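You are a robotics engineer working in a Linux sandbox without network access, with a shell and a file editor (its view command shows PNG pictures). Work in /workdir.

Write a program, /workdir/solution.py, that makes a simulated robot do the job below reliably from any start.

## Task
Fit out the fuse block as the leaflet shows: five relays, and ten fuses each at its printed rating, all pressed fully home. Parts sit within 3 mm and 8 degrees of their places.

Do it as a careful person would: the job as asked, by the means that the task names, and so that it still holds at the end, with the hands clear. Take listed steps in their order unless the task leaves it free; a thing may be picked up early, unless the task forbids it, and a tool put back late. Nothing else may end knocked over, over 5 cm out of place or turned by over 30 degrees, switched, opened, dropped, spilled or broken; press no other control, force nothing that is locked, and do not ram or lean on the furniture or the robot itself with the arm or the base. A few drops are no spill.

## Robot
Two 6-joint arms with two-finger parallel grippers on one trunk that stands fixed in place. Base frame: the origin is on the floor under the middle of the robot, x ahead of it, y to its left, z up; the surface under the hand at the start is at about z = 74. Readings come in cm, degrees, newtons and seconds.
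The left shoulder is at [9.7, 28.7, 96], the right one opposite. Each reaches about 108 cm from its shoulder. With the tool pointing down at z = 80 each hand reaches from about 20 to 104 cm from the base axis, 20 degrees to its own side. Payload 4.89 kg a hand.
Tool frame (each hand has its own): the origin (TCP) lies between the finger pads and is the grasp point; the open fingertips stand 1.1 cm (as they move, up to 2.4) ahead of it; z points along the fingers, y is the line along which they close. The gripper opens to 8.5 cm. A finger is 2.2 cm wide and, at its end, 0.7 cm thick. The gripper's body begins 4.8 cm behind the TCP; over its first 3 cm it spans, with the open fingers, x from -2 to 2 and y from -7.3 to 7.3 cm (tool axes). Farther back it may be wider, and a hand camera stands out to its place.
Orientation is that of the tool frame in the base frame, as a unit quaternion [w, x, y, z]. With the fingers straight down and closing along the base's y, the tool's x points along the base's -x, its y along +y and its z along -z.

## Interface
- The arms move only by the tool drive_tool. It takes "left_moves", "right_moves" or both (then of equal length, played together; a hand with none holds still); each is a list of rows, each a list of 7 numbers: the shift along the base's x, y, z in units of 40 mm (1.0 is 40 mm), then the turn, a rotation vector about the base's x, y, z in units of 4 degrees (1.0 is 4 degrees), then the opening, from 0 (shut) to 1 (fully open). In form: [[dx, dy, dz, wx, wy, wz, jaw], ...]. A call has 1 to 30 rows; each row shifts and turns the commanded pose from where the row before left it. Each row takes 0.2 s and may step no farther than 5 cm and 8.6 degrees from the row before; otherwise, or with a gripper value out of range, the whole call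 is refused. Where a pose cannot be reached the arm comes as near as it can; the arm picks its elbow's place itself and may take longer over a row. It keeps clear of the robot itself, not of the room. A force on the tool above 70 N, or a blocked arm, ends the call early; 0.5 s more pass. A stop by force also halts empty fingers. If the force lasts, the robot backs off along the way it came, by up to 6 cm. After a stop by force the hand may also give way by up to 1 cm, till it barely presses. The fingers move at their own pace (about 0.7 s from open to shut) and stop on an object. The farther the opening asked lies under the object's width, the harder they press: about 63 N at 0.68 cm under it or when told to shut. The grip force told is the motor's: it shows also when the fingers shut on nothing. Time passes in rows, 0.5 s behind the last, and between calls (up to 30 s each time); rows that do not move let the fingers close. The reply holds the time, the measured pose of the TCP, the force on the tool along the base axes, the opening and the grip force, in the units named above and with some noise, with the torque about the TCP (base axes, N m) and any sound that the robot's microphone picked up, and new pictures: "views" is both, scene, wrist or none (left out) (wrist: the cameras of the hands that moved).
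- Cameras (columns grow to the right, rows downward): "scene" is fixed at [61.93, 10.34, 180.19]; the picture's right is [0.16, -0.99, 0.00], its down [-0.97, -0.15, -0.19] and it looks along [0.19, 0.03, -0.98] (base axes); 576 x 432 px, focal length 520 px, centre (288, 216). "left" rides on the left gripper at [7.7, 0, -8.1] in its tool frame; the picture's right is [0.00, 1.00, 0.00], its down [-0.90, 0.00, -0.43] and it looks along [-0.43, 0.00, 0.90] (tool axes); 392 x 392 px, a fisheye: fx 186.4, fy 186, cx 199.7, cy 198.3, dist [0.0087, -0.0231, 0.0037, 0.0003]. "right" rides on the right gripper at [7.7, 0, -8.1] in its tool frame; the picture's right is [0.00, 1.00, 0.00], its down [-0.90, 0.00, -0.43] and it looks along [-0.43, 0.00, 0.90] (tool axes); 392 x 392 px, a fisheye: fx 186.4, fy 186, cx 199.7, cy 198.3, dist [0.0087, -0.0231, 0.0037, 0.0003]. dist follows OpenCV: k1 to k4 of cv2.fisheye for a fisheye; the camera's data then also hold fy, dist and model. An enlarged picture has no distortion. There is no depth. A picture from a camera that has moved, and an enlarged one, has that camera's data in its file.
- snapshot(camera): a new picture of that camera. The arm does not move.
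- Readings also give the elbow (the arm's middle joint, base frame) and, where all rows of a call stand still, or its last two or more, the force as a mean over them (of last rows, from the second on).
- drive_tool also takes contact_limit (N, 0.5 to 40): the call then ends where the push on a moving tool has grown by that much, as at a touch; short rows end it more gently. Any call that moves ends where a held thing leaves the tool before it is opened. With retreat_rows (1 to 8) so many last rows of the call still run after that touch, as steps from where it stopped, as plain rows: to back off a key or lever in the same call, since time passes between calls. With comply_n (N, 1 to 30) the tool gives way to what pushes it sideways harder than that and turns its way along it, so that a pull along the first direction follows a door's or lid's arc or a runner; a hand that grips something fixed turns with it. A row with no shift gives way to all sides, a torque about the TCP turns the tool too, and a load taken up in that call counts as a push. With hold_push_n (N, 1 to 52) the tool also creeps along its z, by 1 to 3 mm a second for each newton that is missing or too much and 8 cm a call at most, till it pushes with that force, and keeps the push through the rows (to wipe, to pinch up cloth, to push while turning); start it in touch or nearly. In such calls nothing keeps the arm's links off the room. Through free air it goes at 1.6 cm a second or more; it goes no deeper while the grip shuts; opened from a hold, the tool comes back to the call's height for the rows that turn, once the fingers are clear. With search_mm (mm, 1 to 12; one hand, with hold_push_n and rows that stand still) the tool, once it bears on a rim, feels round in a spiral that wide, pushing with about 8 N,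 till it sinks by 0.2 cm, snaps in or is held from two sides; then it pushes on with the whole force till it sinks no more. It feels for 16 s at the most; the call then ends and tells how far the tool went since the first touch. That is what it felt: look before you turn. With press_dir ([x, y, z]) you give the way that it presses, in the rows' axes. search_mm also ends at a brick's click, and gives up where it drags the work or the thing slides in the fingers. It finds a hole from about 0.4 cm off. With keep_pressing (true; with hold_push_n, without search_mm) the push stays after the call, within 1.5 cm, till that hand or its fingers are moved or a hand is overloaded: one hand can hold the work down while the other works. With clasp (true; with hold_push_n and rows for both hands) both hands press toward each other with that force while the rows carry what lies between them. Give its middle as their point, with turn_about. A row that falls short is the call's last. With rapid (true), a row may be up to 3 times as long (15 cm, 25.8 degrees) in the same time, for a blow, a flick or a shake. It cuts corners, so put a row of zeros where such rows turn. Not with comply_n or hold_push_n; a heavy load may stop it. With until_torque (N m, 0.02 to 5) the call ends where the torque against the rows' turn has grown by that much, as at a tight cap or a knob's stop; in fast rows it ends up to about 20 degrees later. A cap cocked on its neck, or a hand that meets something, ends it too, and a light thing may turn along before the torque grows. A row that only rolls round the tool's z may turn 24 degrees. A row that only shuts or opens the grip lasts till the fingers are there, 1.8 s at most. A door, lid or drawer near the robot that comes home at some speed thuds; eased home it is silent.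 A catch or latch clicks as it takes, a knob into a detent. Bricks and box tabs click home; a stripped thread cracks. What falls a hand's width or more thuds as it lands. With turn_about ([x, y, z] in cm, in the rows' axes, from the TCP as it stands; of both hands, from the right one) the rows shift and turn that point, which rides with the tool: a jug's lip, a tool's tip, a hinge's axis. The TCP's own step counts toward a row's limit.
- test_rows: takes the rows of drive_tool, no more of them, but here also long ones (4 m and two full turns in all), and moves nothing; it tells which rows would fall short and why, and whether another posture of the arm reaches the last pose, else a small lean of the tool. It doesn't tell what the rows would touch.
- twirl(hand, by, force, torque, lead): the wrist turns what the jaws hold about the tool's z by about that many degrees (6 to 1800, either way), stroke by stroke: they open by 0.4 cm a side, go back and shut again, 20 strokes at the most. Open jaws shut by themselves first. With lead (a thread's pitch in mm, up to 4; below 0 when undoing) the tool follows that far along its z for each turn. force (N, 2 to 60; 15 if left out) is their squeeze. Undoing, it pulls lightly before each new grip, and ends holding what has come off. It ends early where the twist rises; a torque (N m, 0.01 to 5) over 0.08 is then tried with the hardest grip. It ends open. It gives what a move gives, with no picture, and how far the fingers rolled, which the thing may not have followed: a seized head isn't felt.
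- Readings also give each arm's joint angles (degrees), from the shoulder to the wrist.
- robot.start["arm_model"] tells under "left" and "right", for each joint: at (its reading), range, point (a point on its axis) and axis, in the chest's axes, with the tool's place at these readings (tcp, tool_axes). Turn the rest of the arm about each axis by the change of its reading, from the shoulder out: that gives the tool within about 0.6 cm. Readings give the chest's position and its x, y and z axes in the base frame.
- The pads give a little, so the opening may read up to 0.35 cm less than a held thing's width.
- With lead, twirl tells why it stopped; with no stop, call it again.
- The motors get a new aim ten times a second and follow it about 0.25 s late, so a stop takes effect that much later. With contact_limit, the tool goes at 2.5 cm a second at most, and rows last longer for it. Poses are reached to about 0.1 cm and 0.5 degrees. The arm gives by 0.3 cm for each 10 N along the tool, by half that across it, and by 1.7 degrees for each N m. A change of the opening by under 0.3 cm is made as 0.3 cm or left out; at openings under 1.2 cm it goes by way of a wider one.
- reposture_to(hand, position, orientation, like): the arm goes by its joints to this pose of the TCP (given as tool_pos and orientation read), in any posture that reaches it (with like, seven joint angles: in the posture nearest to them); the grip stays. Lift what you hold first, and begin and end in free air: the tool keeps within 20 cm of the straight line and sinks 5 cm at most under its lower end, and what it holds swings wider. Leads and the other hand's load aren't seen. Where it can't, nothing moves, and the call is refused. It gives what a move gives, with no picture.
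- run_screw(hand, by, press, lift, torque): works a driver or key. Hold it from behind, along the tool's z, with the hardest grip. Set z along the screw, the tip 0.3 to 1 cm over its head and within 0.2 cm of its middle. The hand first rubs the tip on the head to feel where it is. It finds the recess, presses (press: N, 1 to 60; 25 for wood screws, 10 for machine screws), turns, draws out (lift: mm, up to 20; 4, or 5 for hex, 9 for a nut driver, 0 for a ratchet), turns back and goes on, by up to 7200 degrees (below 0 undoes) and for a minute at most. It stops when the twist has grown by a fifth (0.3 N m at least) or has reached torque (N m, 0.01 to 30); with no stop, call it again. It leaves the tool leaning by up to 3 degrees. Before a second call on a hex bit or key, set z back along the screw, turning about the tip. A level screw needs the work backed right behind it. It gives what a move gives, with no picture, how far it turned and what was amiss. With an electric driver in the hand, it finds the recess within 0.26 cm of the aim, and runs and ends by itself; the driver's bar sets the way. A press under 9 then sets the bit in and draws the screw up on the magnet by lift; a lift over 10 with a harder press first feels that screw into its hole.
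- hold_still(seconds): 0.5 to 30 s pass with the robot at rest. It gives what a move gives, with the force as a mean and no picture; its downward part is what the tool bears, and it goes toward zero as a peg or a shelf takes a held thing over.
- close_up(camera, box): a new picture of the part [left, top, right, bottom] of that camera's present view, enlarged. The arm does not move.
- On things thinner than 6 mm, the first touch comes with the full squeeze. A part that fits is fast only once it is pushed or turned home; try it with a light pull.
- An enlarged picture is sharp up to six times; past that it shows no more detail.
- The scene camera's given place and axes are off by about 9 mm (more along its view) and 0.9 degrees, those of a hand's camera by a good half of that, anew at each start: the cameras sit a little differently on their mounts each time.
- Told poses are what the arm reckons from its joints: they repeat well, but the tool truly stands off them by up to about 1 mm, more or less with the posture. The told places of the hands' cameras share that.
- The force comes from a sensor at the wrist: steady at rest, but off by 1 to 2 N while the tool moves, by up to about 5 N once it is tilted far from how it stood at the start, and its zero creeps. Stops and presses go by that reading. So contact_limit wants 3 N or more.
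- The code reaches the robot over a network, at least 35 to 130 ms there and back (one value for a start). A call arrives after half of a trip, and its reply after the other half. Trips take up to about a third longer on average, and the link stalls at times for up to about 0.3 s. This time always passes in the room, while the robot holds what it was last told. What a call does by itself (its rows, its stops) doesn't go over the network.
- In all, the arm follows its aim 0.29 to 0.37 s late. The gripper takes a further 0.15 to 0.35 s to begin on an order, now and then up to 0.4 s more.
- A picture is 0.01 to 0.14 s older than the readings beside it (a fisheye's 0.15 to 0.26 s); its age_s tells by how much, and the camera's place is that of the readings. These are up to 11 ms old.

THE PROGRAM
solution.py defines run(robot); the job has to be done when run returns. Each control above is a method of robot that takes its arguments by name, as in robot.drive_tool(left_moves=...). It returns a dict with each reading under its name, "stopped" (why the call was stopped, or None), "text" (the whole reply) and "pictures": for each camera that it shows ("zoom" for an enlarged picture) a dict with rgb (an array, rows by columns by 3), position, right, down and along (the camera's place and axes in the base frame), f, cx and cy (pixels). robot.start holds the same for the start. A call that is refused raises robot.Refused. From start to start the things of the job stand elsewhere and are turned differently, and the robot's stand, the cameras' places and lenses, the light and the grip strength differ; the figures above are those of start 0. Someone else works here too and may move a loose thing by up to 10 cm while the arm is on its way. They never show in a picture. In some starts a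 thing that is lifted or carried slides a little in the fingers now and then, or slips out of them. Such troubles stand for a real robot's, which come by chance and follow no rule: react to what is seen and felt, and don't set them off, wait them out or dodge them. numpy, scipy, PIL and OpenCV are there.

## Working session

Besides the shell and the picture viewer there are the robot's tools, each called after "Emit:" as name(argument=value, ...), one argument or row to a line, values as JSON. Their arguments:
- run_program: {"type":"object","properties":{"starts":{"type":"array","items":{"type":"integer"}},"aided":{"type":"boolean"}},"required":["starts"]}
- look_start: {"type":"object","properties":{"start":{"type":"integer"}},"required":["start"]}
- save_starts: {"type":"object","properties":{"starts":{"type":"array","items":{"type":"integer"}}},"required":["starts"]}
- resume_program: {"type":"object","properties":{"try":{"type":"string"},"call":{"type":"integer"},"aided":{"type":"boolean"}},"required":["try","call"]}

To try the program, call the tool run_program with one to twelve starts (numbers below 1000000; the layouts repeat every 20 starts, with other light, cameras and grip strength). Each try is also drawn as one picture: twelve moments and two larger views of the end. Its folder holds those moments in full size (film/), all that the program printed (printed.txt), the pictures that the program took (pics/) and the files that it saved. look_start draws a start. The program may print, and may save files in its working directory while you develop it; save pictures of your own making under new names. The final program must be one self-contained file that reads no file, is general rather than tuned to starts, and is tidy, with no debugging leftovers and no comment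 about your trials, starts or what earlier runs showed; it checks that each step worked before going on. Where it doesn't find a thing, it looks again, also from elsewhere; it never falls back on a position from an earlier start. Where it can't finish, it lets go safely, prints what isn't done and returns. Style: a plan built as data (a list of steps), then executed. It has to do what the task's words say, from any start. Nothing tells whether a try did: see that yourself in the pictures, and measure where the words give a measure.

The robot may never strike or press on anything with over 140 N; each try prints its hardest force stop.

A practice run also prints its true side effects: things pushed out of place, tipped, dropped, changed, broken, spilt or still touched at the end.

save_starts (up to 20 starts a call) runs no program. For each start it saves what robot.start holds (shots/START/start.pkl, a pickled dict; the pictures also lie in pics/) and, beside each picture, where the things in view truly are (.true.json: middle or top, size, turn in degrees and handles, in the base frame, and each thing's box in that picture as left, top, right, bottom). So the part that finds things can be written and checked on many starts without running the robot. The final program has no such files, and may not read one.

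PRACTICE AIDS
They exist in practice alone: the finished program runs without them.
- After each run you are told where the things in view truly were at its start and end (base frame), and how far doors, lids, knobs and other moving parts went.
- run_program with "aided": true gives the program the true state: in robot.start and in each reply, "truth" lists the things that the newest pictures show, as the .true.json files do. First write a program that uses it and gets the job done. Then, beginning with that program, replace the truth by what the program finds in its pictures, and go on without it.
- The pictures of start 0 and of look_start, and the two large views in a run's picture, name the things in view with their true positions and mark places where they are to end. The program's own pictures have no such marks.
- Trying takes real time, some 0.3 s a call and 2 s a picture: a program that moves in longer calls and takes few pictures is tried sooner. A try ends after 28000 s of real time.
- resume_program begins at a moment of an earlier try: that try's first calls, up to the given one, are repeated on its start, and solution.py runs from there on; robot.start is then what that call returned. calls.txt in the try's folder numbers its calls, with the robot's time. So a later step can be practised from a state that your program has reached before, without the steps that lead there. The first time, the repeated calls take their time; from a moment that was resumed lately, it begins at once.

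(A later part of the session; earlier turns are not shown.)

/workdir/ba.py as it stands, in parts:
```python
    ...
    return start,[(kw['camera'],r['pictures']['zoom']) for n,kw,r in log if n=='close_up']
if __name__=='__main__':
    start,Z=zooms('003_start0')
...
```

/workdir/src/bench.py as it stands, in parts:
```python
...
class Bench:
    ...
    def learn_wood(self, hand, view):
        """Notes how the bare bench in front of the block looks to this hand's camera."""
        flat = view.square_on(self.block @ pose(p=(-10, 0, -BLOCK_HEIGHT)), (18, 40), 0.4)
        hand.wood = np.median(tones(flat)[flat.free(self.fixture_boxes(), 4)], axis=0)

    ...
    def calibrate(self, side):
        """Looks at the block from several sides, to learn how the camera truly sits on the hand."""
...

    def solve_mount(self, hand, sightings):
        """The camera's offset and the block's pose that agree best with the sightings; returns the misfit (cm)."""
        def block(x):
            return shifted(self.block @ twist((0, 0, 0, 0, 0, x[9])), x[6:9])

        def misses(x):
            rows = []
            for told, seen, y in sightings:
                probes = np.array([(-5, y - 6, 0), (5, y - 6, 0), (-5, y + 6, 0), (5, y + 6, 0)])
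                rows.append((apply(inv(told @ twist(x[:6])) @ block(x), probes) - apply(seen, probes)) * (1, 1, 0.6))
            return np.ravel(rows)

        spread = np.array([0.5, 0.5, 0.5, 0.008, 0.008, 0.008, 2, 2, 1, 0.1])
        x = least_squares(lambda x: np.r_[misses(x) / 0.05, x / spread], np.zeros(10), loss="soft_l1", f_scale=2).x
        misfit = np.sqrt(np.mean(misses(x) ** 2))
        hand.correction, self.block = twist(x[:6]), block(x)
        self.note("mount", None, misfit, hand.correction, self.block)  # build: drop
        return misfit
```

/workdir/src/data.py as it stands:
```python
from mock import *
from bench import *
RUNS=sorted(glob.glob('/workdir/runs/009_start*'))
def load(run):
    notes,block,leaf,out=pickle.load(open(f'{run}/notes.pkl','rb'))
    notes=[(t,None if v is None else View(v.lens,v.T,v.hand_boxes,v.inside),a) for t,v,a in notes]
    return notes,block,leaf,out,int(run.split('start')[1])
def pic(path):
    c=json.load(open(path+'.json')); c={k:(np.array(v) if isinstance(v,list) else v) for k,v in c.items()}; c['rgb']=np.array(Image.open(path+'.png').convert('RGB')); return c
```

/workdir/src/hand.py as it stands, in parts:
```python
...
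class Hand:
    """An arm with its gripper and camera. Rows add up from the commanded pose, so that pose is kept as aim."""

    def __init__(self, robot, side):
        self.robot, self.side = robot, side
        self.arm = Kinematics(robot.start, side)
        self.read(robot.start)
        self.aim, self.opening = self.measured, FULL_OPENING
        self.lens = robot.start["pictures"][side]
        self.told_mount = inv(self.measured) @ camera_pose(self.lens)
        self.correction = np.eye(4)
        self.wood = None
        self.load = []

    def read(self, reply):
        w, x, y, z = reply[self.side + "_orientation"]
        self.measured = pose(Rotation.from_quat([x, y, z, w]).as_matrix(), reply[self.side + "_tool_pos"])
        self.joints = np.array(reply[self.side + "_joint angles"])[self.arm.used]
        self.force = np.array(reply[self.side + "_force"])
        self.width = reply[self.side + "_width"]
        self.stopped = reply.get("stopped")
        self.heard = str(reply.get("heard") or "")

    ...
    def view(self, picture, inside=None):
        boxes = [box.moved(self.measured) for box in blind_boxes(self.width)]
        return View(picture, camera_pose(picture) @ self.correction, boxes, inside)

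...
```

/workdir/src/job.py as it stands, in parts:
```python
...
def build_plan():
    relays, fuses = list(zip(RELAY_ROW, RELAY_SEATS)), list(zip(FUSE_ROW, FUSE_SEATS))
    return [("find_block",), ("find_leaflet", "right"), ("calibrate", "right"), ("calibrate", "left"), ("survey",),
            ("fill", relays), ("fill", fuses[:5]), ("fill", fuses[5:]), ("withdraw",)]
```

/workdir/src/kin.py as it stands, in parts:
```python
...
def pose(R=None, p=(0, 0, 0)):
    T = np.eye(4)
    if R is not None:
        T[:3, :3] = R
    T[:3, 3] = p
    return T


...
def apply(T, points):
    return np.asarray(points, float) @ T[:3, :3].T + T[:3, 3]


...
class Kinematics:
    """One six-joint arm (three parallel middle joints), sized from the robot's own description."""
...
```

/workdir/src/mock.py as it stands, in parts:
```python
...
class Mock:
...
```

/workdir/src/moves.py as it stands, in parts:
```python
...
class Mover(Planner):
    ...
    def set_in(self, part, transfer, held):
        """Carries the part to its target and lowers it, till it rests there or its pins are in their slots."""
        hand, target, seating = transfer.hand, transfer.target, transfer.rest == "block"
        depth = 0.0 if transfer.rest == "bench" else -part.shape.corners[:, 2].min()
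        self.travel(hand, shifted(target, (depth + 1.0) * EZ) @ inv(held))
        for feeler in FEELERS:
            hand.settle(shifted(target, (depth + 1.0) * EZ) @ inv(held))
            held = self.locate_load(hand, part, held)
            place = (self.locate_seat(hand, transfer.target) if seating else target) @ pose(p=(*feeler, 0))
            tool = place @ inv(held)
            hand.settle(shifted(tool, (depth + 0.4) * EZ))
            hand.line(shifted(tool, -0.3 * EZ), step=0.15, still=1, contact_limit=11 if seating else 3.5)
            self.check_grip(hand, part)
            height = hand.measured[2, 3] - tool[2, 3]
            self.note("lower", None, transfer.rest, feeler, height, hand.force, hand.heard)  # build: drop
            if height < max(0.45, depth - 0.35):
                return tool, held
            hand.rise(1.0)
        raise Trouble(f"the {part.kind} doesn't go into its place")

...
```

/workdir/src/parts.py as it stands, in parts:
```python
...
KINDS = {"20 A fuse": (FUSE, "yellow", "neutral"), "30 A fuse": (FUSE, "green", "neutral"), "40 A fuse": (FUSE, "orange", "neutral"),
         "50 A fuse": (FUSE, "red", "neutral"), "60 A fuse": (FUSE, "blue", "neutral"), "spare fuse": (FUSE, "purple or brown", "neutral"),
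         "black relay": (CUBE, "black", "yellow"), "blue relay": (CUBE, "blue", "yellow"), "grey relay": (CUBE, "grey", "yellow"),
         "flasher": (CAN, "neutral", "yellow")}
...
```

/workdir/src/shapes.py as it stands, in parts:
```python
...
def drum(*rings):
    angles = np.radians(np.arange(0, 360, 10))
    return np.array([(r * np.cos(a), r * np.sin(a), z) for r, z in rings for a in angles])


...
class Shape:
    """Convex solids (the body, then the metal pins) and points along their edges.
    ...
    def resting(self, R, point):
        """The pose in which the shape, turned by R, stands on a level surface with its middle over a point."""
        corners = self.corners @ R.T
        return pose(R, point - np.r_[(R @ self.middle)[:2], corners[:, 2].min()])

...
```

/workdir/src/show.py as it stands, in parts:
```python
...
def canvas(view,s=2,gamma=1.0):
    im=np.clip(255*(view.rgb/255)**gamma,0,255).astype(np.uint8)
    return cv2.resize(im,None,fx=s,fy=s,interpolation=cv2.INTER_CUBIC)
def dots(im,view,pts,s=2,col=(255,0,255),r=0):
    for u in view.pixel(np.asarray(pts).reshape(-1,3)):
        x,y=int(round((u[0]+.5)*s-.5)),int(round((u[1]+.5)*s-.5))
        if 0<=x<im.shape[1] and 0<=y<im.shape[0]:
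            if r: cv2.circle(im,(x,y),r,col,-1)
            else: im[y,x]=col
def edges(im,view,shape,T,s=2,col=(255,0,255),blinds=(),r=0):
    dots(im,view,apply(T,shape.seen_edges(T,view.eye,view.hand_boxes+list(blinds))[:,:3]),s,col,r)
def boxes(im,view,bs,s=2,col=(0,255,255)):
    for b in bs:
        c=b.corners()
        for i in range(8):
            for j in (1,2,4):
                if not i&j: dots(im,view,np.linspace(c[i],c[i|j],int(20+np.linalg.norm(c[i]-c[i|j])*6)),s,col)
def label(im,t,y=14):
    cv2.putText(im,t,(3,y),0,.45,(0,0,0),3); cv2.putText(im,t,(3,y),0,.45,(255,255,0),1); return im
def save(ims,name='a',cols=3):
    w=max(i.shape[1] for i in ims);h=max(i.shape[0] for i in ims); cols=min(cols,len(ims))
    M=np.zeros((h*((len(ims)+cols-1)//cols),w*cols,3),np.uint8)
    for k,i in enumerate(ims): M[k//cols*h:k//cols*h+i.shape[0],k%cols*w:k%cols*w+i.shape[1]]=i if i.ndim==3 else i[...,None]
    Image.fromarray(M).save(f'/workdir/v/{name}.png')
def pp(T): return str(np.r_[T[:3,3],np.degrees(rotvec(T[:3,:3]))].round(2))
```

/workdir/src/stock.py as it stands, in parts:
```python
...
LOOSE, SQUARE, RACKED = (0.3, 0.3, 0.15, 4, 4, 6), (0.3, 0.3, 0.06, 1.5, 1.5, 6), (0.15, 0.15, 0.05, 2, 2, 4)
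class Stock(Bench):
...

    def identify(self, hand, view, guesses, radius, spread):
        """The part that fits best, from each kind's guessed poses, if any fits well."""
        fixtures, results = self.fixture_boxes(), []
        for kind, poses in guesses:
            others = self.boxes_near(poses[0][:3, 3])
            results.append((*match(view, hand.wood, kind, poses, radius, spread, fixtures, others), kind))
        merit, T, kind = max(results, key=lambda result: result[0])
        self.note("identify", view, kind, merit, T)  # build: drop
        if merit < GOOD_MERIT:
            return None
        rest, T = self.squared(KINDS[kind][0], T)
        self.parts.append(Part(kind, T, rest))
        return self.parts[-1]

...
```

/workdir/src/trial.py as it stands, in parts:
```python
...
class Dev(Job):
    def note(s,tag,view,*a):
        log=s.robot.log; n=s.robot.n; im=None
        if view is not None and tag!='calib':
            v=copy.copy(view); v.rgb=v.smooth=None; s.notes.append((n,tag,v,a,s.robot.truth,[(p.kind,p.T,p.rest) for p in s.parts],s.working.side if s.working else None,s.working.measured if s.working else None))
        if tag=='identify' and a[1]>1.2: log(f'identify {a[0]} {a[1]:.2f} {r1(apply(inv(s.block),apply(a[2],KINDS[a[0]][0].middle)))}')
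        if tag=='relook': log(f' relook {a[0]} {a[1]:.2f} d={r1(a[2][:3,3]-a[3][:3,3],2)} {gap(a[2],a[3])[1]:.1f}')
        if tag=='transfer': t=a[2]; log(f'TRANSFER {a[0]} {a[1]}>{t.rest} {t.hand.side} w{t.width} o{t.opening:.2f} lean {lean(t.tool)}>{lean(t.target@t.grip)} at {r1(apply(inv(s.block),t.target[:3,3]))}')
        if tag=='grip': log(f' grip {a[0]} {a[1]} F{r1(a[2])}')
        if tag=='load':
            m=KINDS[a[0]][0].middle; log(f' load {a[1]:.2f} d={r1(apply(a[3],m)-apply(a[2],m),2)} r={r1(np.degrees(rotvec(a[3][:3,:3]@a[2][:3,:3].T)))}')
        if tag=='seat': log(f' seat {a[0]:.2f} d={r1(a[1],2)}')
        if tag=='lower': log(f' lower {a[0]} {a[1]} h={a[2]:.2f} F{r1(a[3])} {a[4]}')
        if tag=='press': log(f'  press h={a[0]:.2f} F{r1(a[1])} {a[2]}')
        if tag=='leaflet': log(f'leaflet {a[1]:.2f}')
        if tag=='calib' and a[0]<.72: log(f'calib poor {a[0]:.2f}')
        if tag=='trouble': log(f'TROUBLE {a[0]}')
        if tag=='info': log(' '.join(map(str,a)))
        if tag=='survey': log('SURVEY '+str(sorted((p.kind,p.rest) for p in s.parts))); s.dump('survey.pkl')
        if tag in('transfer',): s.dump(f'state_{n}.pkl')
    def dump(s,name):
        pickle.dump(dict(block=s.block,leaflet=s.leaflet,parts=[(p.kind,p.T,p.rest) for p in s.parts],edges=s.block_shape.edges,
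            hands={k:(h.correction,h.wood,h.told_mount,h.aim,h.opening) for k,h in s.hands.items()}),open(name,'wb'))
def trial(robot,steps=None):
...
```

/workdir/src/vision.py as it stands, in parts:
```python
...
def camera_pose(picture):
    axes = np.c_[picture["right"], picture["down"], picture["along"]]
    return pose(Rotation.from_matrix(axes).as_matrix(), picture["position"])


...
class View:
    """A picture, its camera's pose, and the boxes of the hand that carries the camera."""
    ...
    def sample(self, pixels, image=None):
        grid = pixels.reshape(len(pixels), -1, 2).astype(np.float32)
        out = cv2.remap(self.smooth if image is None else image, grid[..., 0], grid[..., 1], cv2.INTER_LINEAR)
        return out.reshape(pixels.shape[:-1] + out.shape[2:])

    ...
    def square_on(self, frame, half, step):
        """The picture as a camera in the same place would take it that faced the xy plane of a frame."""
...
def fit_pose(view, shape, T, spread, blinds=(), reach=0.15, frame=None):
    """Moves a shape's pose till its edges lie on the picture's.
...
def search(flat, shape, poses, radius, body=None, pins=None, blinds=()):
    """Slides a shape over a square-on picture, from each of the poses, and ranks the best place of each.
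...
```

```bash
cd /workdir; cut -c1-150 runs/010_start100/log.txt | grep -v "identify" | head -48 | tail -46; cat > src/look.py <<'E'
"""look at notes of a trial: look.py run tags [from] [to]"""
import sys
from data import *
from job import *
def notes(run):
    run=glob.glob(f'/workdir/runs/*{run}')[-1] if not os.path.isdir(run) else run
    end=pickle.load(open(f'{run}/end.pkl','rb'))
    return end,[(n,t,View(v.lens,v.T,v.hand_boxes,v.inside),a,*r) for n,t,v,a,*r in pickle.load(open(f'{run}/notes.pkl','rb'))]
def block_shape(end):
    s=copy.copy(BLOCK); s.edges=end['edges']; return s
def draw(end,n,t,v,a,truth,parts,*r,s=1):
    im=canvas(v,s,.8)
    if t in('relook','identify'): edges(im,v,KINDS[a[0]][0],a[2],s); txt=f'{a[0]} {a[1]:.2f}'
    elif t=='load': edges(im,v,KINDS[a[0]][0],a[4],s); txt=f'{a[1]:.2f}'
    elif t=='seat': edges(im,v,block_shape(end),a[2],s,blinds=[b for k,T,_ in parts for b in KINDS[k][0].boxes(T)]); txt=f'{a[0]:.2f}'
    elif t=='spots':
        txt=''
        if len(a[0]): dots(im,v,a[0],s,r=2)
    else: txt=''
    return label(im,f'{n} {t} {txt}')
if __name__=='__main__':
    end,ns=notes(sys.argv[1]); sel=sys.argv[2].split(',')
    lo,hi=(int(sys.argv[3]),int(sys.argv[4])) if len(sys.argv)>4 else (0,1e9)
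    pick=[x for x in ns if (x[1] in sel or str(x[0]) in sel) and lo<=x[0]<=hi][:12]
    save([draw(end,*x,s=1 if len(pick)>4 else 2) for x in pick],cols=4 if len(pick)>4 else 2)
E
cd src; python look.py 010_start101 115,116,124,154,204,231,278,279; python - <<'E'
import pickle,sys
from show import *
for k in (101,100):
    e=pickle.load(open(f'/workdir/runs/010_start{k}/end.pkl','rb')); print(pp(e['block']),[pp(h[0]) for h in e['hands'].values()])
E
```

```text
  99  relook black relay 2.54 d=[0.07, -0.01, -0.07] 0.1
  99 TRANSFER black relay tray>block right w2.8 o3.70 lean 35>35 at [3.4, 10.4, 0.0]
 105  grip 2.8 2.81 F[-1.0, -0.7, 1.3]
 108  load 0.62 d=[0.04, -0.02, 0.07] r=[0.0, -0.6, -0.1]
 109  seat 0.93 d=[-0.02, 0.11, -0.13]
 113  lower block (0, 0) h=0.63 F[-0.6, -1.4, -1.0] 
 114   press h=0.64 F[-1.3, -1.5, 3.8] 
 115   press h=0.63 F[-2.1, -2.1, 9.7] 
 116   press h=0.59 F[-2.4, -3.2, 15.4] 
 117   press h=0.49 F[-3.4, -3.9, 19.6] 
 118   press h=0.46 F[-4.9, -5.3, 24.9] 
 119   press h=0.41 F[-5.9, -5.6, 28.5] 
 120   press h=-0.03 F[-6.9, -6.3, 28.1] snap
 126  relook blue relay 3.10 d=[0.01, -0.03, -0.09] 0.3
 126 TRANSFER blue relay tray>block right w2.8 o4.10 lean 25>25 at [3.4, 5.2, 0.0]
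 132  grip 2.8 2.81 F[-0.5, -0.3, 1.3]
 135  load 0.73 d=[0.03, 0.02, 0.05] r=[0.2, 0.0, 0.1]
 136  seat 0.95 d=[-0.01, 0.13, -0.12]
 138  lower block (0, 0) h=0.56 F[-1.0, -0.5, 1.0] 
 139   press h=0.56 F[-1.2, -1.1, 7.2] 
 140   press h=0.55 F[-2.5, -2.3, 12.8] 
 141   press h=0.49 F[-6.1, -3.7, 17.4] 
 142   press h=0.43 F[-3.7, -2.7, 21.6] 
 143   press h=0.42 F[-8.3, -5.0, 27.7] 
 144   press h=0.41 F[-9.6, -6.2, 33.5] 
 145   press h=-0.03 F[-8.3, -6.9, 32.2] snap
 153  relook flasher 2.33 d=[-0.03, 0.0, 0.01] 0.5
 153 TRANSFER flasher bench>tray right w2.92 o3.47 lean 55>35 at [-2.5, -29.2, -2.7]
 159  grip 2.92 2.93 F[-1.5, -1.0, 2.2]
 162  load 0.54 d=[-0.03, 0.0, 0.1] r=[-0.1, 3.4, 0.0]
 166  lower tray (0, 0) h=0.97 F[1.1, -0.3, 1.0] 
 170  load 0.56 d=[-0.01, 0.01, 0.06] r=[-0.1, 0.5, -0.0]
 173  lower tray (0, 0) h=-0.10 F[0.8, 0.4, 1.4] 
 177  relook flasher 2.34 d=[0.09, 0.16, 0.02] 0.3
 182  relook flasher 2.22 d=[-0.11, -0.13, 0.0] 1.3
 182 TRANSFER flasher tray>block right w2.92 o4.22 lean 15>15 at [3.4, 0.0, 0.0]
 188  grip 2.92 2.93 F[0.5, 0.4, 0.4]
 195  load 0.61 d=[0.08, -0.01, -0.1] r=[-0.2, -1.1, -0.0]
 196  seat 0.85 d=[0.01, 0.13, -0.04]
 200  lower block (0, 0) h=0.90 F[0.6, 0.3, 1.9] 
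 203  load 0.62 d=[0.0, 0.04, -0.0] r=[-0.0, 0.5, 0.0]
 204  seat 0.84 d=[0.02, 0.11, -0.01]
 208  lower block (0, 0) h=0.86 F[-0.1, 0.2, 2.3] 
 212  load 0.64 d=[0.02, -0.03, 0.01] r=[0.1, 0.1, 0.0]
 213  seat 0.81 d=[0.01, 0.12, -0.03]
 217  lower block (0, 0.17) h=0.88 F[0.5, -0.8, 1.8] 
[71.42  0.03 78.33  0.    0.    0.08] ['[ 0.03 -0.1  -0.59  0.14  0.34 -0.07]', '[ 0.33 -0.06  0.27 -0.69 -0.1  -0.37]']
[86.49  4.95 78.45  0.    0.   -0.16] ['[ 0.16 -0.16  0.07 -0.57  0.04  0.32]', '[ 0.46 -0.07  0.21 -0.28  0.25  0.02]']
```

View /workdir/v/a.png

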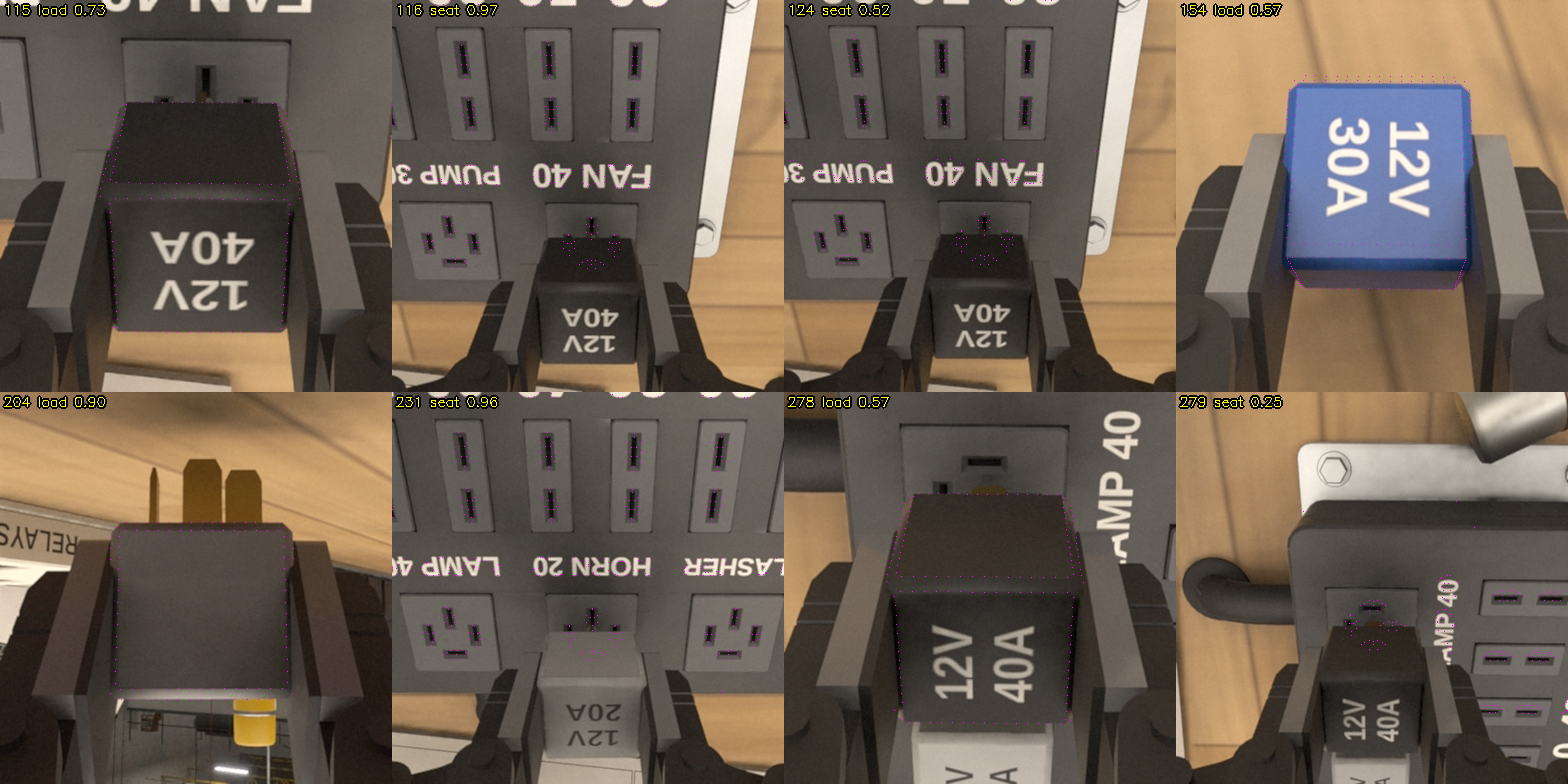

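```bash
cd /workdir; python - <<'E'
s=open('src/hand.py').read()
s=s.replace('''        self.arm = Kinematics(robot.start, side)
        self.read(robot.start)
''','''        self.arm = Kinematics(robot.start, side)
        self.footing = np.eye(4)
        self.read(robot.start)
''')
s=s.replace('''        self.measured = pose(Rotation''','''        self.measured = self.footing @ pose(Rotation''')
s=s.replace("return View(picture, camera_pose(picture) @ self.correction, boxes, inside)","return View(picture, self.footing @ camera_pose(picture) @ self.correction, boxes, inside)")
s=s.replace('''    """An arm with its gripper and camera. Rows add up from the commanded pose, so that pose is kept as aim."""
''','''    """An arm with its gripper and camera.

    Rows add up from the commanded pose, so that pose is kept as aim. correction sets the camera's told place
    right, and footing the arm's told poses, so that both arms agree on where things are.
    """
''')
open('src/hand.py','w').write(s)
s=open('src/bench.py').read()
s=s.replace('''    def solve_mount(self''','''    def calibrate_both(self):
        self.calibrate("right")
        block, left = self.block, self.hands["left"]
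        self.calibrate("left")
        left.footing, self.block = block @ inv(self.block), block
        left.aim, left.measured = left.footing @ left.aim, left.footing @ left.measured

    def solve_mount(self''')
open('src/bench.py','w').write(s)
s=open('src/job.py').read()
s=s.replace('("calibrate", "right"), ("calibrate", "left"),','("calibrate_both",),')
open('src/job.py','w').write(s)
s=open('src/moves.py').read()
s=s.replace("if height < max(0.45, depth - 0.35):","if height < max(0.45, depth - 0.15):")
open('src/moves.py','w').write(s)
s=open('src/trial.py').read()
s=s.replace("h.told_mount,h.aim,h.opening)","h.told_mount,h.aim,h.opening,h.footing)")
open('src/trial.py','w').write(s)
E
cat > t2.py <<'E'
import sys; sys.path.insert(0,'src')
from look import *
for run in ('010_start101','010_start100'):
    end,ns=notes(run); shape=block_shape(end); block=end['block']
    for n,t,v,a,truth,parts,side,tool in ns:
        if t=='seat':
            tip=apply(tool,(0,0,3)); seat=min((block@pose(p=(x,y,0)) for x,y in RELAY_SEATS),key=lambda s:np.linalg.norm(s[:2,3]-tip[:2]))
            blinds=[b for k,T,_ in parts for b in KINDS[k][0].boxes(T)]+[load]; out=f'{n} old {a[0]:.2f} {a[1].round(2)}'
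            t0=time.time(); _,T=search(v.square_on(seat,9,0.04),shape,[block],0.4,blinds=blinds)[0]
            T,ag=fit_pose(v,shape,T,(.1,.1,.15,.2,.2,.3),blinds,0.1,seat); print(out,f'new {ag:.2f}',((T@inv(block)@seat)[:3,3]-seat[:3,3]).round(2),round(time.time()-t0,2))
        if t=='load':
            sh=KINDS[a[0]][0]; load=sh.boxes(a[4])[0]; m=apply(a[4],sh.middle); tr=min(truth,key=lambda x:np.linalg.norm(np.array(x['centre'])-m))
            tilt=lambda T:round(np.degrees(np.arccos(T[2,2])),1)
            print(n,'   load',a[0],round(a[1],2),'seen',(m-tr['centre']).round(2),tilt(a[4]),'prior',(apply(tool@a[2],sh.middle)-tr['centre']).round(2),tilt(tool@a[2]),'true tilt',tr['tilt'],tr['yaw'])
E
python t2.py | head -70
```

```text
115    load black relay 0.73 seen [0.   0.07 0.07] 0.5 prior [ 0.04  0.03 -0.09] 0.6 true tilt 1 -90.0
116 old 0.97 [0.13 0.06 0.15] new 0.97 [0.13 0.06 0.15] 0.13
123    load black relay 0.72 seen [0.06 0.14 0.11] 0.1 prior [0.06 0.13 0.1 ] 0.1 true tilt 0 -90.0
124 old 0.52 [0.03 0.07 0.17] new 0.96 [0.13 0.07 0.17] 0.1
154    load blue relay 0.57 seen [0.11 0.   0.04] 4.3 prior [ 0.12  0.11 -0.03] 0.1 true tilt 0 -105.0
173    load blue relay 0.9 seen [-0.    0.05  0.13] 0.8 prior [ 0.    0.05 -0.01] 0.3 true tilt 1 -90.0
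174 old 0.97 [0.09 0.03 0.16] new 0.98 [0.09 0.04 0.17] 0.09
204    load grey relay 0.9 seen [-0.   -0.02  0.09] 1.5 prior [0.04 0.09 0.07] 0.2 true tilt 1 -120.0
230    load grey relay 0.77 seen [0.05 0.01 0.14] 0.9 prior [ 0.03 -0.02  0.01] 0.1 true tilt 1 -90.0
231 old 0.96 [0.12 0.05 0.16] new 0.96 [0.11 0.05 0.16] 0.11
257    load black relay 0.69 seen [0.04 0.   0.12] 0.2 prior [ 0.04 -0.03  0.06] 0.2 true tilt 0 150.0
278    load black relay 0.57 seen [-0.02  0.11  0.16] 0.2 prior [0.03 0.07 0.01] 0.1 true tilt 0 -90.0
279 old 0.25 [ 0.01 -0.06  0.04] new 0.93 [0.06 0.08 0.15] 0.08
288    load black relay 0.58 seen [0.02 0.1  0.11] 0.2 prior [-0.01  0.14  0.13] 0.2 true tilt 0 -90.0
289 old 0.25 [ 0.04 -0.07  0.04] new 0.93 [0.08 0.06 0.14] 0.08
298    load black relay 0.57 seen [-0.02  0.08  0.16] 0.3 prior [0.   0.06 0.14] 0.4 true tilt 0 -90.0
299 old 0.25 [ 0.02 -0.06  0.05] new 0.90 [0.07 0.08 0.15] 0.08
307    load black relay 0.58 seen [-0.04  0.09  0.11] 0.4 prior [-0.04  0.1   0.11] 0.2 true tilt 0 -90.0
308 old 0.25 [ 0.02 -0.06  0.03] new 0.94 [0.06 0.08 0.13] 0.08
317    load black relay 0.58 seen [0.05 0.07 0.2 ] 0.4 prior [0.02 0.05 0.19] 0.3 true tilt 0 -90.0
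318 old 0.27 [ 0.02 -0.05  0.03] new 0.90 [0.09 0.07 0.17] 0.08
327    load black relay 0.56 seen [0.02 0.11 0.09] 0.2 prior [0.03 0.11 0.12] 0.3 true tilt 0 -90.0
328 old 0.25 [ 0.01 -0.06  0.04] new 0.91 [0.07 0.08 0.14] 0.08
337    load black relay 0.56 seen [-0.02  0.06  0.15] 0.3 prior [-0.03  0.04  0.15] 0.4 true tilt 0 -90.0
338 old 0.27 [ 0.02 -0.06  0.04] new 0.93 [0.07 0.08 0.14] 0.08
347    load black relay 0.58 seen [0.   0.05 0.09] 0.3 prior [-0.01  0.08  0.1 ] 0.4 true tilt 0 -90.0
348 old 0.25 [-0.   -0.06  0.01] new 0.94 [0.09 0.06 0.14] 0.08
108    load black relay 0.62 seen [ 0.05  0.02 -0.08] 0.8 prior [0.05 0.04 0.  ] 0.2 true tilt 1 -90.0
109 old 0.93 [-0.02  0.11 -0.13] new 0.93 [-0.03  0.11 -0.13] 0.1
135    load blue relay 0.73 seen [-0.02  0.08 -0.06] 0.3 prior [-0.01  0.06  0.  ] 0.2 true tilt 0 -91.0
136 old 0.95 [-0.01  0.13 -0.12] new 0.94 [-0.01  0.13 -0.13] 0.11
162    load flasher 0.54 seen [-0.06  0.09 -0.12] 3.2 prior [-0.09  0.17 -0.06] 0.3 true tilt 1 106.0
170    load flasher 0.56 seen [ 0.04 -0.01 -0.16] 0.3 prior [ 0.01  0.03 -0.12] 0.1 true tilt 2 106.0
195    load flasher 0.61 seen [0.04 0.12 0.11] 1.2 prior [ 0.01  0.07 -0.01] 0.1 true tilt 0 -90.0
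196 old 0.85 [ 0.01  0.13 -0.04] new 0.93 [-0.01  0.14 -0.11] 0.08
203    load flasher 0.62 seen [0.09 0.12 0.13] 0.6 prior [0.06 0.15 0.13] 0.1 true tilt 2 -90.0
204 old 0.84 [ 0.02  0.11 -0.01] new 0.87 [ 0.02  0.12 -0.04] 0.08
212    load flasher 0.64 seen [0.06 0.19 0.12] 0.4 prior [0.06 0.15 0.13] 0.3 true tilt 1 -90.0
213 old 0.81 [ 0.01  0.12 -0.03] new 0.89 [ 0.01  0.13 -0.08] 0.08
222    load flasher 0.63 seen [0.12 0.13 0.15] 0.3 prior [0.12 0.12 0.11] 0.2 true tilt 1 -90.0
223 old 0.82 [ 0.02  0.14 -0.04] new 0.90 [ 0.01  0.15 -0.08] 0.08
231    load flasher 0.63 seen [0.07 0.11 0.16] 0.3 prior [0.08 0.12 0.18] 0.2 true tilt 1 -91.0
232 old 0.80 [ 0.02  0.13 -0.05] new 0.89 [ 0.01  0.14 -0.1 ] 0.08
240    load flasher 0.62 seen [0.06 0.13 0.11] 0.2 prior [0.06 0.13 0.11] 0.3 true tilt 1 -91.0
241 old 0.81 [ 0.02  0.14 -0.04] new 0.90 [ 0.01  0.15 -0.1 ] 0.08
250    load flasher 0.6 seen [0.07 0.11 0.16] 0.5 prior [0.08 0.1  0.16] 0.5 true tilt 1 -91.0
251 old 0.81 [ 0.03  0.13 -0.05] new 0.89 [ 0.01  0.14 -0.09] 0.08
260    load flasher 0.6 seen [0.1  0.16 0.17] 0.2 prior [0.1  0.18 0.17] 0.2 true tilt 1 -91.0
261 old 0.80 [ 0.03  0.12 -0.03] new 0.86 [ 0.02  0.13 -0.06] 0.08
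```

```bash
cd /workdir/src; python look.py 010_start100 162,177,182,195
```

```text
(no output)
```

View /workdir/v/a.png

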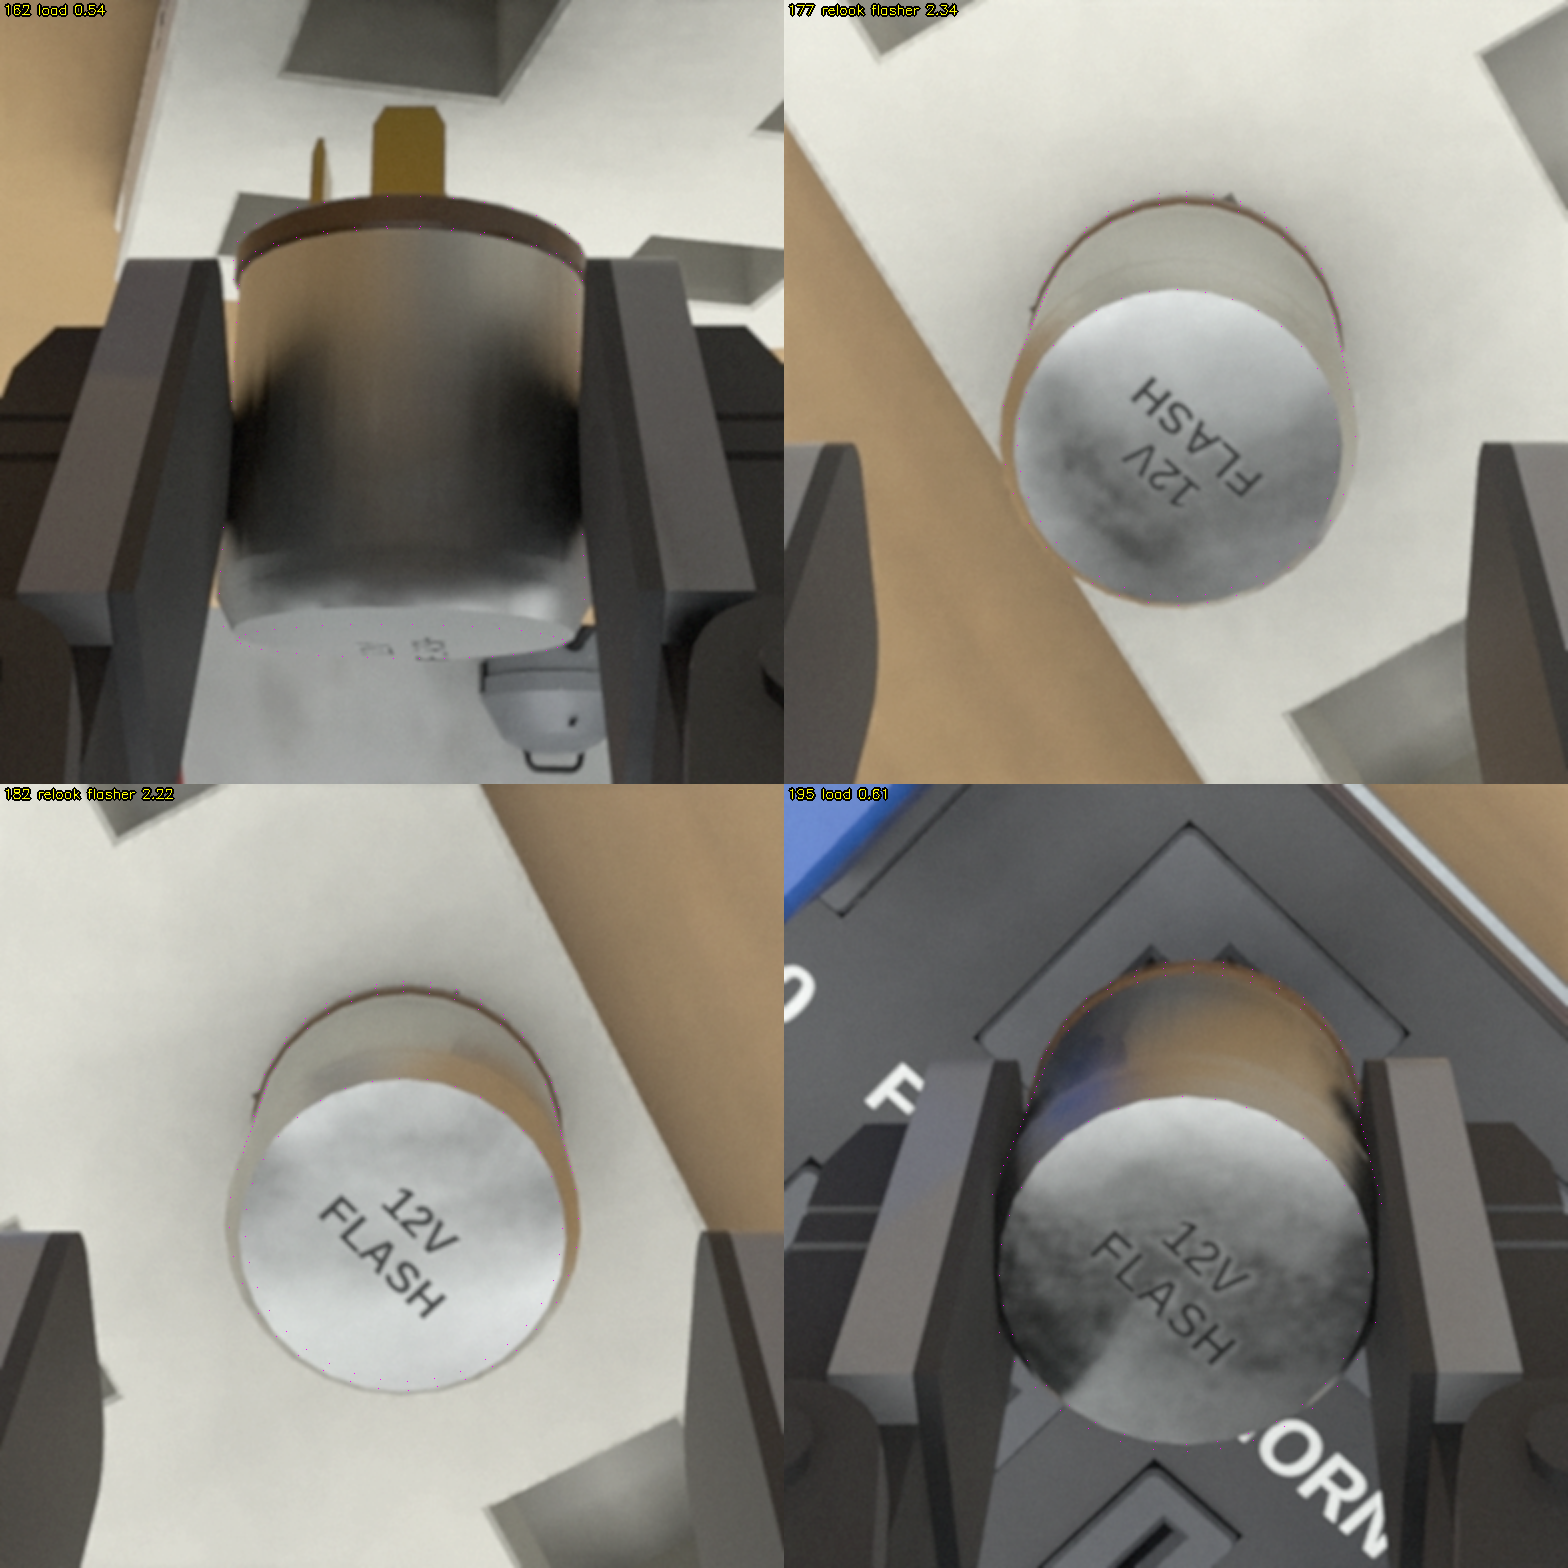

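```bash
cd /workdir; cat > t2.py <<'E'
import sys; sys.path.insert(0,'src')
from look import *
from planner import *
views=[]
for run,dz in (('010_start101',.15),('010_start100',-.11)):
    end,ns=notes(run)
    for n,t,v,a,truth,parts,side,tool in ns:
        if t in('relook','identify') and a[0]=='flasher' and a[1]>2: views.append((v,a[2],t))
        if t=='load' and a[0]=='flasher' and n<205: views.append((v,tool@a[2],t))
class S(Planner):
    def note(s,tag,view,*a): s.last=a
for run in RUNS[:8]:
    notes_,block,leaf,out,k=load(run); b=S(Mock(k%20)); b.block=block
    for t,v,a in notes_:
        if t=='over': b.learn_wood(b.hands[a[0]],v)
        if t=='near' and 'flash' in a[1]['name']:
            p=np.array(a[1]['centre']); b.parts=[]
            poses=[CAN.resting(rot(EZ,y)@LYING,np.r_[p[:2],b.top]) for y in range(0,360,10)] if a[1]['tilt']>20 else [pose(p=np.r_[p[:2],75.75])]
            b.identify(b.hands['right'],v,[('flasher',poses)],1,LOOSE); views.append((v,b.last[2],'near'))
pickle.dump([(View(v.lens,v.T,v.hand_boxes,v.inside),T,t) for v,T,t in views],open('/tmp/can.pkl','wb'))
def can(p): return Shape([drum((1.46,p[3]),(1.46,p[1]),(p[0],3.2)),drum((p[2],0),(p[2],p[3]))],PIN_BUNDLE,exact_pins=False)
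def score(p,show=False):
    sh=can(p); r=[fit_pose(v,sh,T,(.15,.15,.15,2,2,2),reach=.12) for v,T,_ in views]
    if show: print([(t,round(x[1],2),(x[0][:3,3]-T[:3,3]).round(2).tolist()) for x,(v,T,t) in zip(r,views)])
    return np.mean([x[1] for x in r])
print(len(views),np.mean([fit_pose(v,CAN,T,(.15,.15,.15,2,2,2),reach=.12)[1] for v,T,_ in views]))
p=[1.32,2.95,1.51,.27]; best=score(p)
for it in range(2):
    for i,vals in ((0,(1.28,1.3,1.32,1.34,1.36)),(1,(2.8,2.85,2.9,2.95,3.0,3.05)),(2,(1.48,1.5,1.52,1.54)),(3,(.22,.25,.28,.3,.33))):
        sc=[score(p[:i]+[x]+p[i+1:]) for x in vals]; p[i]=vals[int(np.argmax(sc))]; print(i,np.round(sc,3),p)
score(p,True)
E
python t2.py
```

```text
16 0.6440789438784122
0 [0.627 0.669 0.672 0.637 0.632] [1.32, 2.95, 1.51, 0.27]
1 [0.658 0.656 0.661 0.672 0.652 0.602] [1.32, 2.95, 1.51, 0.27]
2 [0.672 0.668 0.661 0.626] [1.32, 2.95, 1.48, 0.27]
3 [0.596 0.668 0.682 0.697 0.664] [1.32, 2.95, 1.48, 0.3]
0 [0.663 0.688 0.697 0.684 0.665] [1.32, 2.95, 1.48, 0.3]
1 [0.695 0.69  0.689 0.697 0.699 0.619] [1.32, 3.0, 1.48, 0.3]
2 [0.699 0.689 0.674 0.656] [1.32, 3.0, 1.48, 0.3]
3 [0.587 0.654 0.675 0.699 0.661] [1.32, 3.0, 1.48, 0.3]
[('identify', 0.71, [-0.03, 0.01, 0.02]), ('identify', 0.71, [0.04, 0.03, -0.08]), ('relook', 0.66, [0.04, 0.02, 0.02]), ('load', 0.69, [0.0, -0.08, -0.07]), ('load', 0.59, [0.03, -0.0, -0.05]), ('relook', 0.78, [0.01, 0.02, 0.13]), ('relook', 0.88, [-0.01, -0.01, 0.15]), ('load', 0.68, [0.02, 0.01, 0.02]), ('load', 0.64, [0.04, 0.04, -0.06]), ('near', 0.63, [0.04, 0.03, -0.01]), ('near', 0.72, [-0.05, -0.02, 0.0]), ('near', 0.66, [-0.04, 0.02, -0.01]), ('near', 0.75, [-0.04, -0.01, -0.0]), ('near', 0.72, [-0.03, -0.0, -0.14]), ('near', 0.64, [0.04, -0.02, 0.01]), ('near', 0.72, [-0.03, -0.0, 0.0])]
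```

```bash
cd /workdir; cat > t2.py <<'E'
import sys; sys.path.insert(0,'src')
from look import *
end,ns=notes('010_start100'); print(end['block'][2,3])
for n,t,v,a,truth,parts,side,tool in ns:
    if n in(177,182,195):
        T=a[2] if t=='relook' else tool@a[2]
        print([x for x in truth if 'flash' in x['name']])
        z=(end['block'][2,3]-2.65-.11 if t=='relook' else T[2,3]-.11)+3.2
        flat=v.square_on(pose(p=(*T[:2,3],z)),2,.01); g=cv2.GaussianBlur(flat.rgb,(0,0),1.5)
        ang=np.radians(np.arange(0,360,3)); rs=np.arange(115,150,.5); c=np.array([200,200.])
        d=np.c_[np.cos(ang),np.sin(ang)]; pr=flat.sample(c+rs[None,:,None]*d[:,None],g); sl=np.linalg.norm(np.diff(pr,axis=1),axis=2)
        r=rs[sl.argmax(1)]+.25; pts=d*r[:,None]
        f=least_squares(lambda x:np.linalg.norm(pts-x[:2],axis=1)-x[2],[0,0,133],loss='cauchy',f_scale=.7); print(n,f.x,np.mean(abs(f.fun)<1),v.eye[2]-z)
E
python t2.py
```

```text
78.45072161833805
[{'name': 'round flasher relay', 'centre': [83.9, -24.2, 76.8], 'size': [3.0, 3.0, 4.3], 'yaw': 107.0, 'tilt': 0, 'foot_top_z': [74.7, 79.0]}]
177 [ -4.218   6.013 134.308] 0.65 14.171911761869822
[{'name': 'round flasher relay', 'centre': [83.9, -24.2, 76.8], 'size': [3.0, 3.0, 4.3], 'yaw': 107.0, 'tilt': 0, 'foot_top_z': [74.7, 79.0]}]
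182 [  2.605  -5.766 134.395] 0.7416666666666667 14.09550944978443
[{'name': 'round flasher relay', 'centre': [89.9, 4.9, 81.6], 'size': [3.0, 3.0, 4.3], 'yaw': -90.0, 'tilt': 0, 'foot_top_z': [79.4, 83.7]}]
195 [ -2.98    0.215 134.01 ] 0.775 10.084867985626786
```

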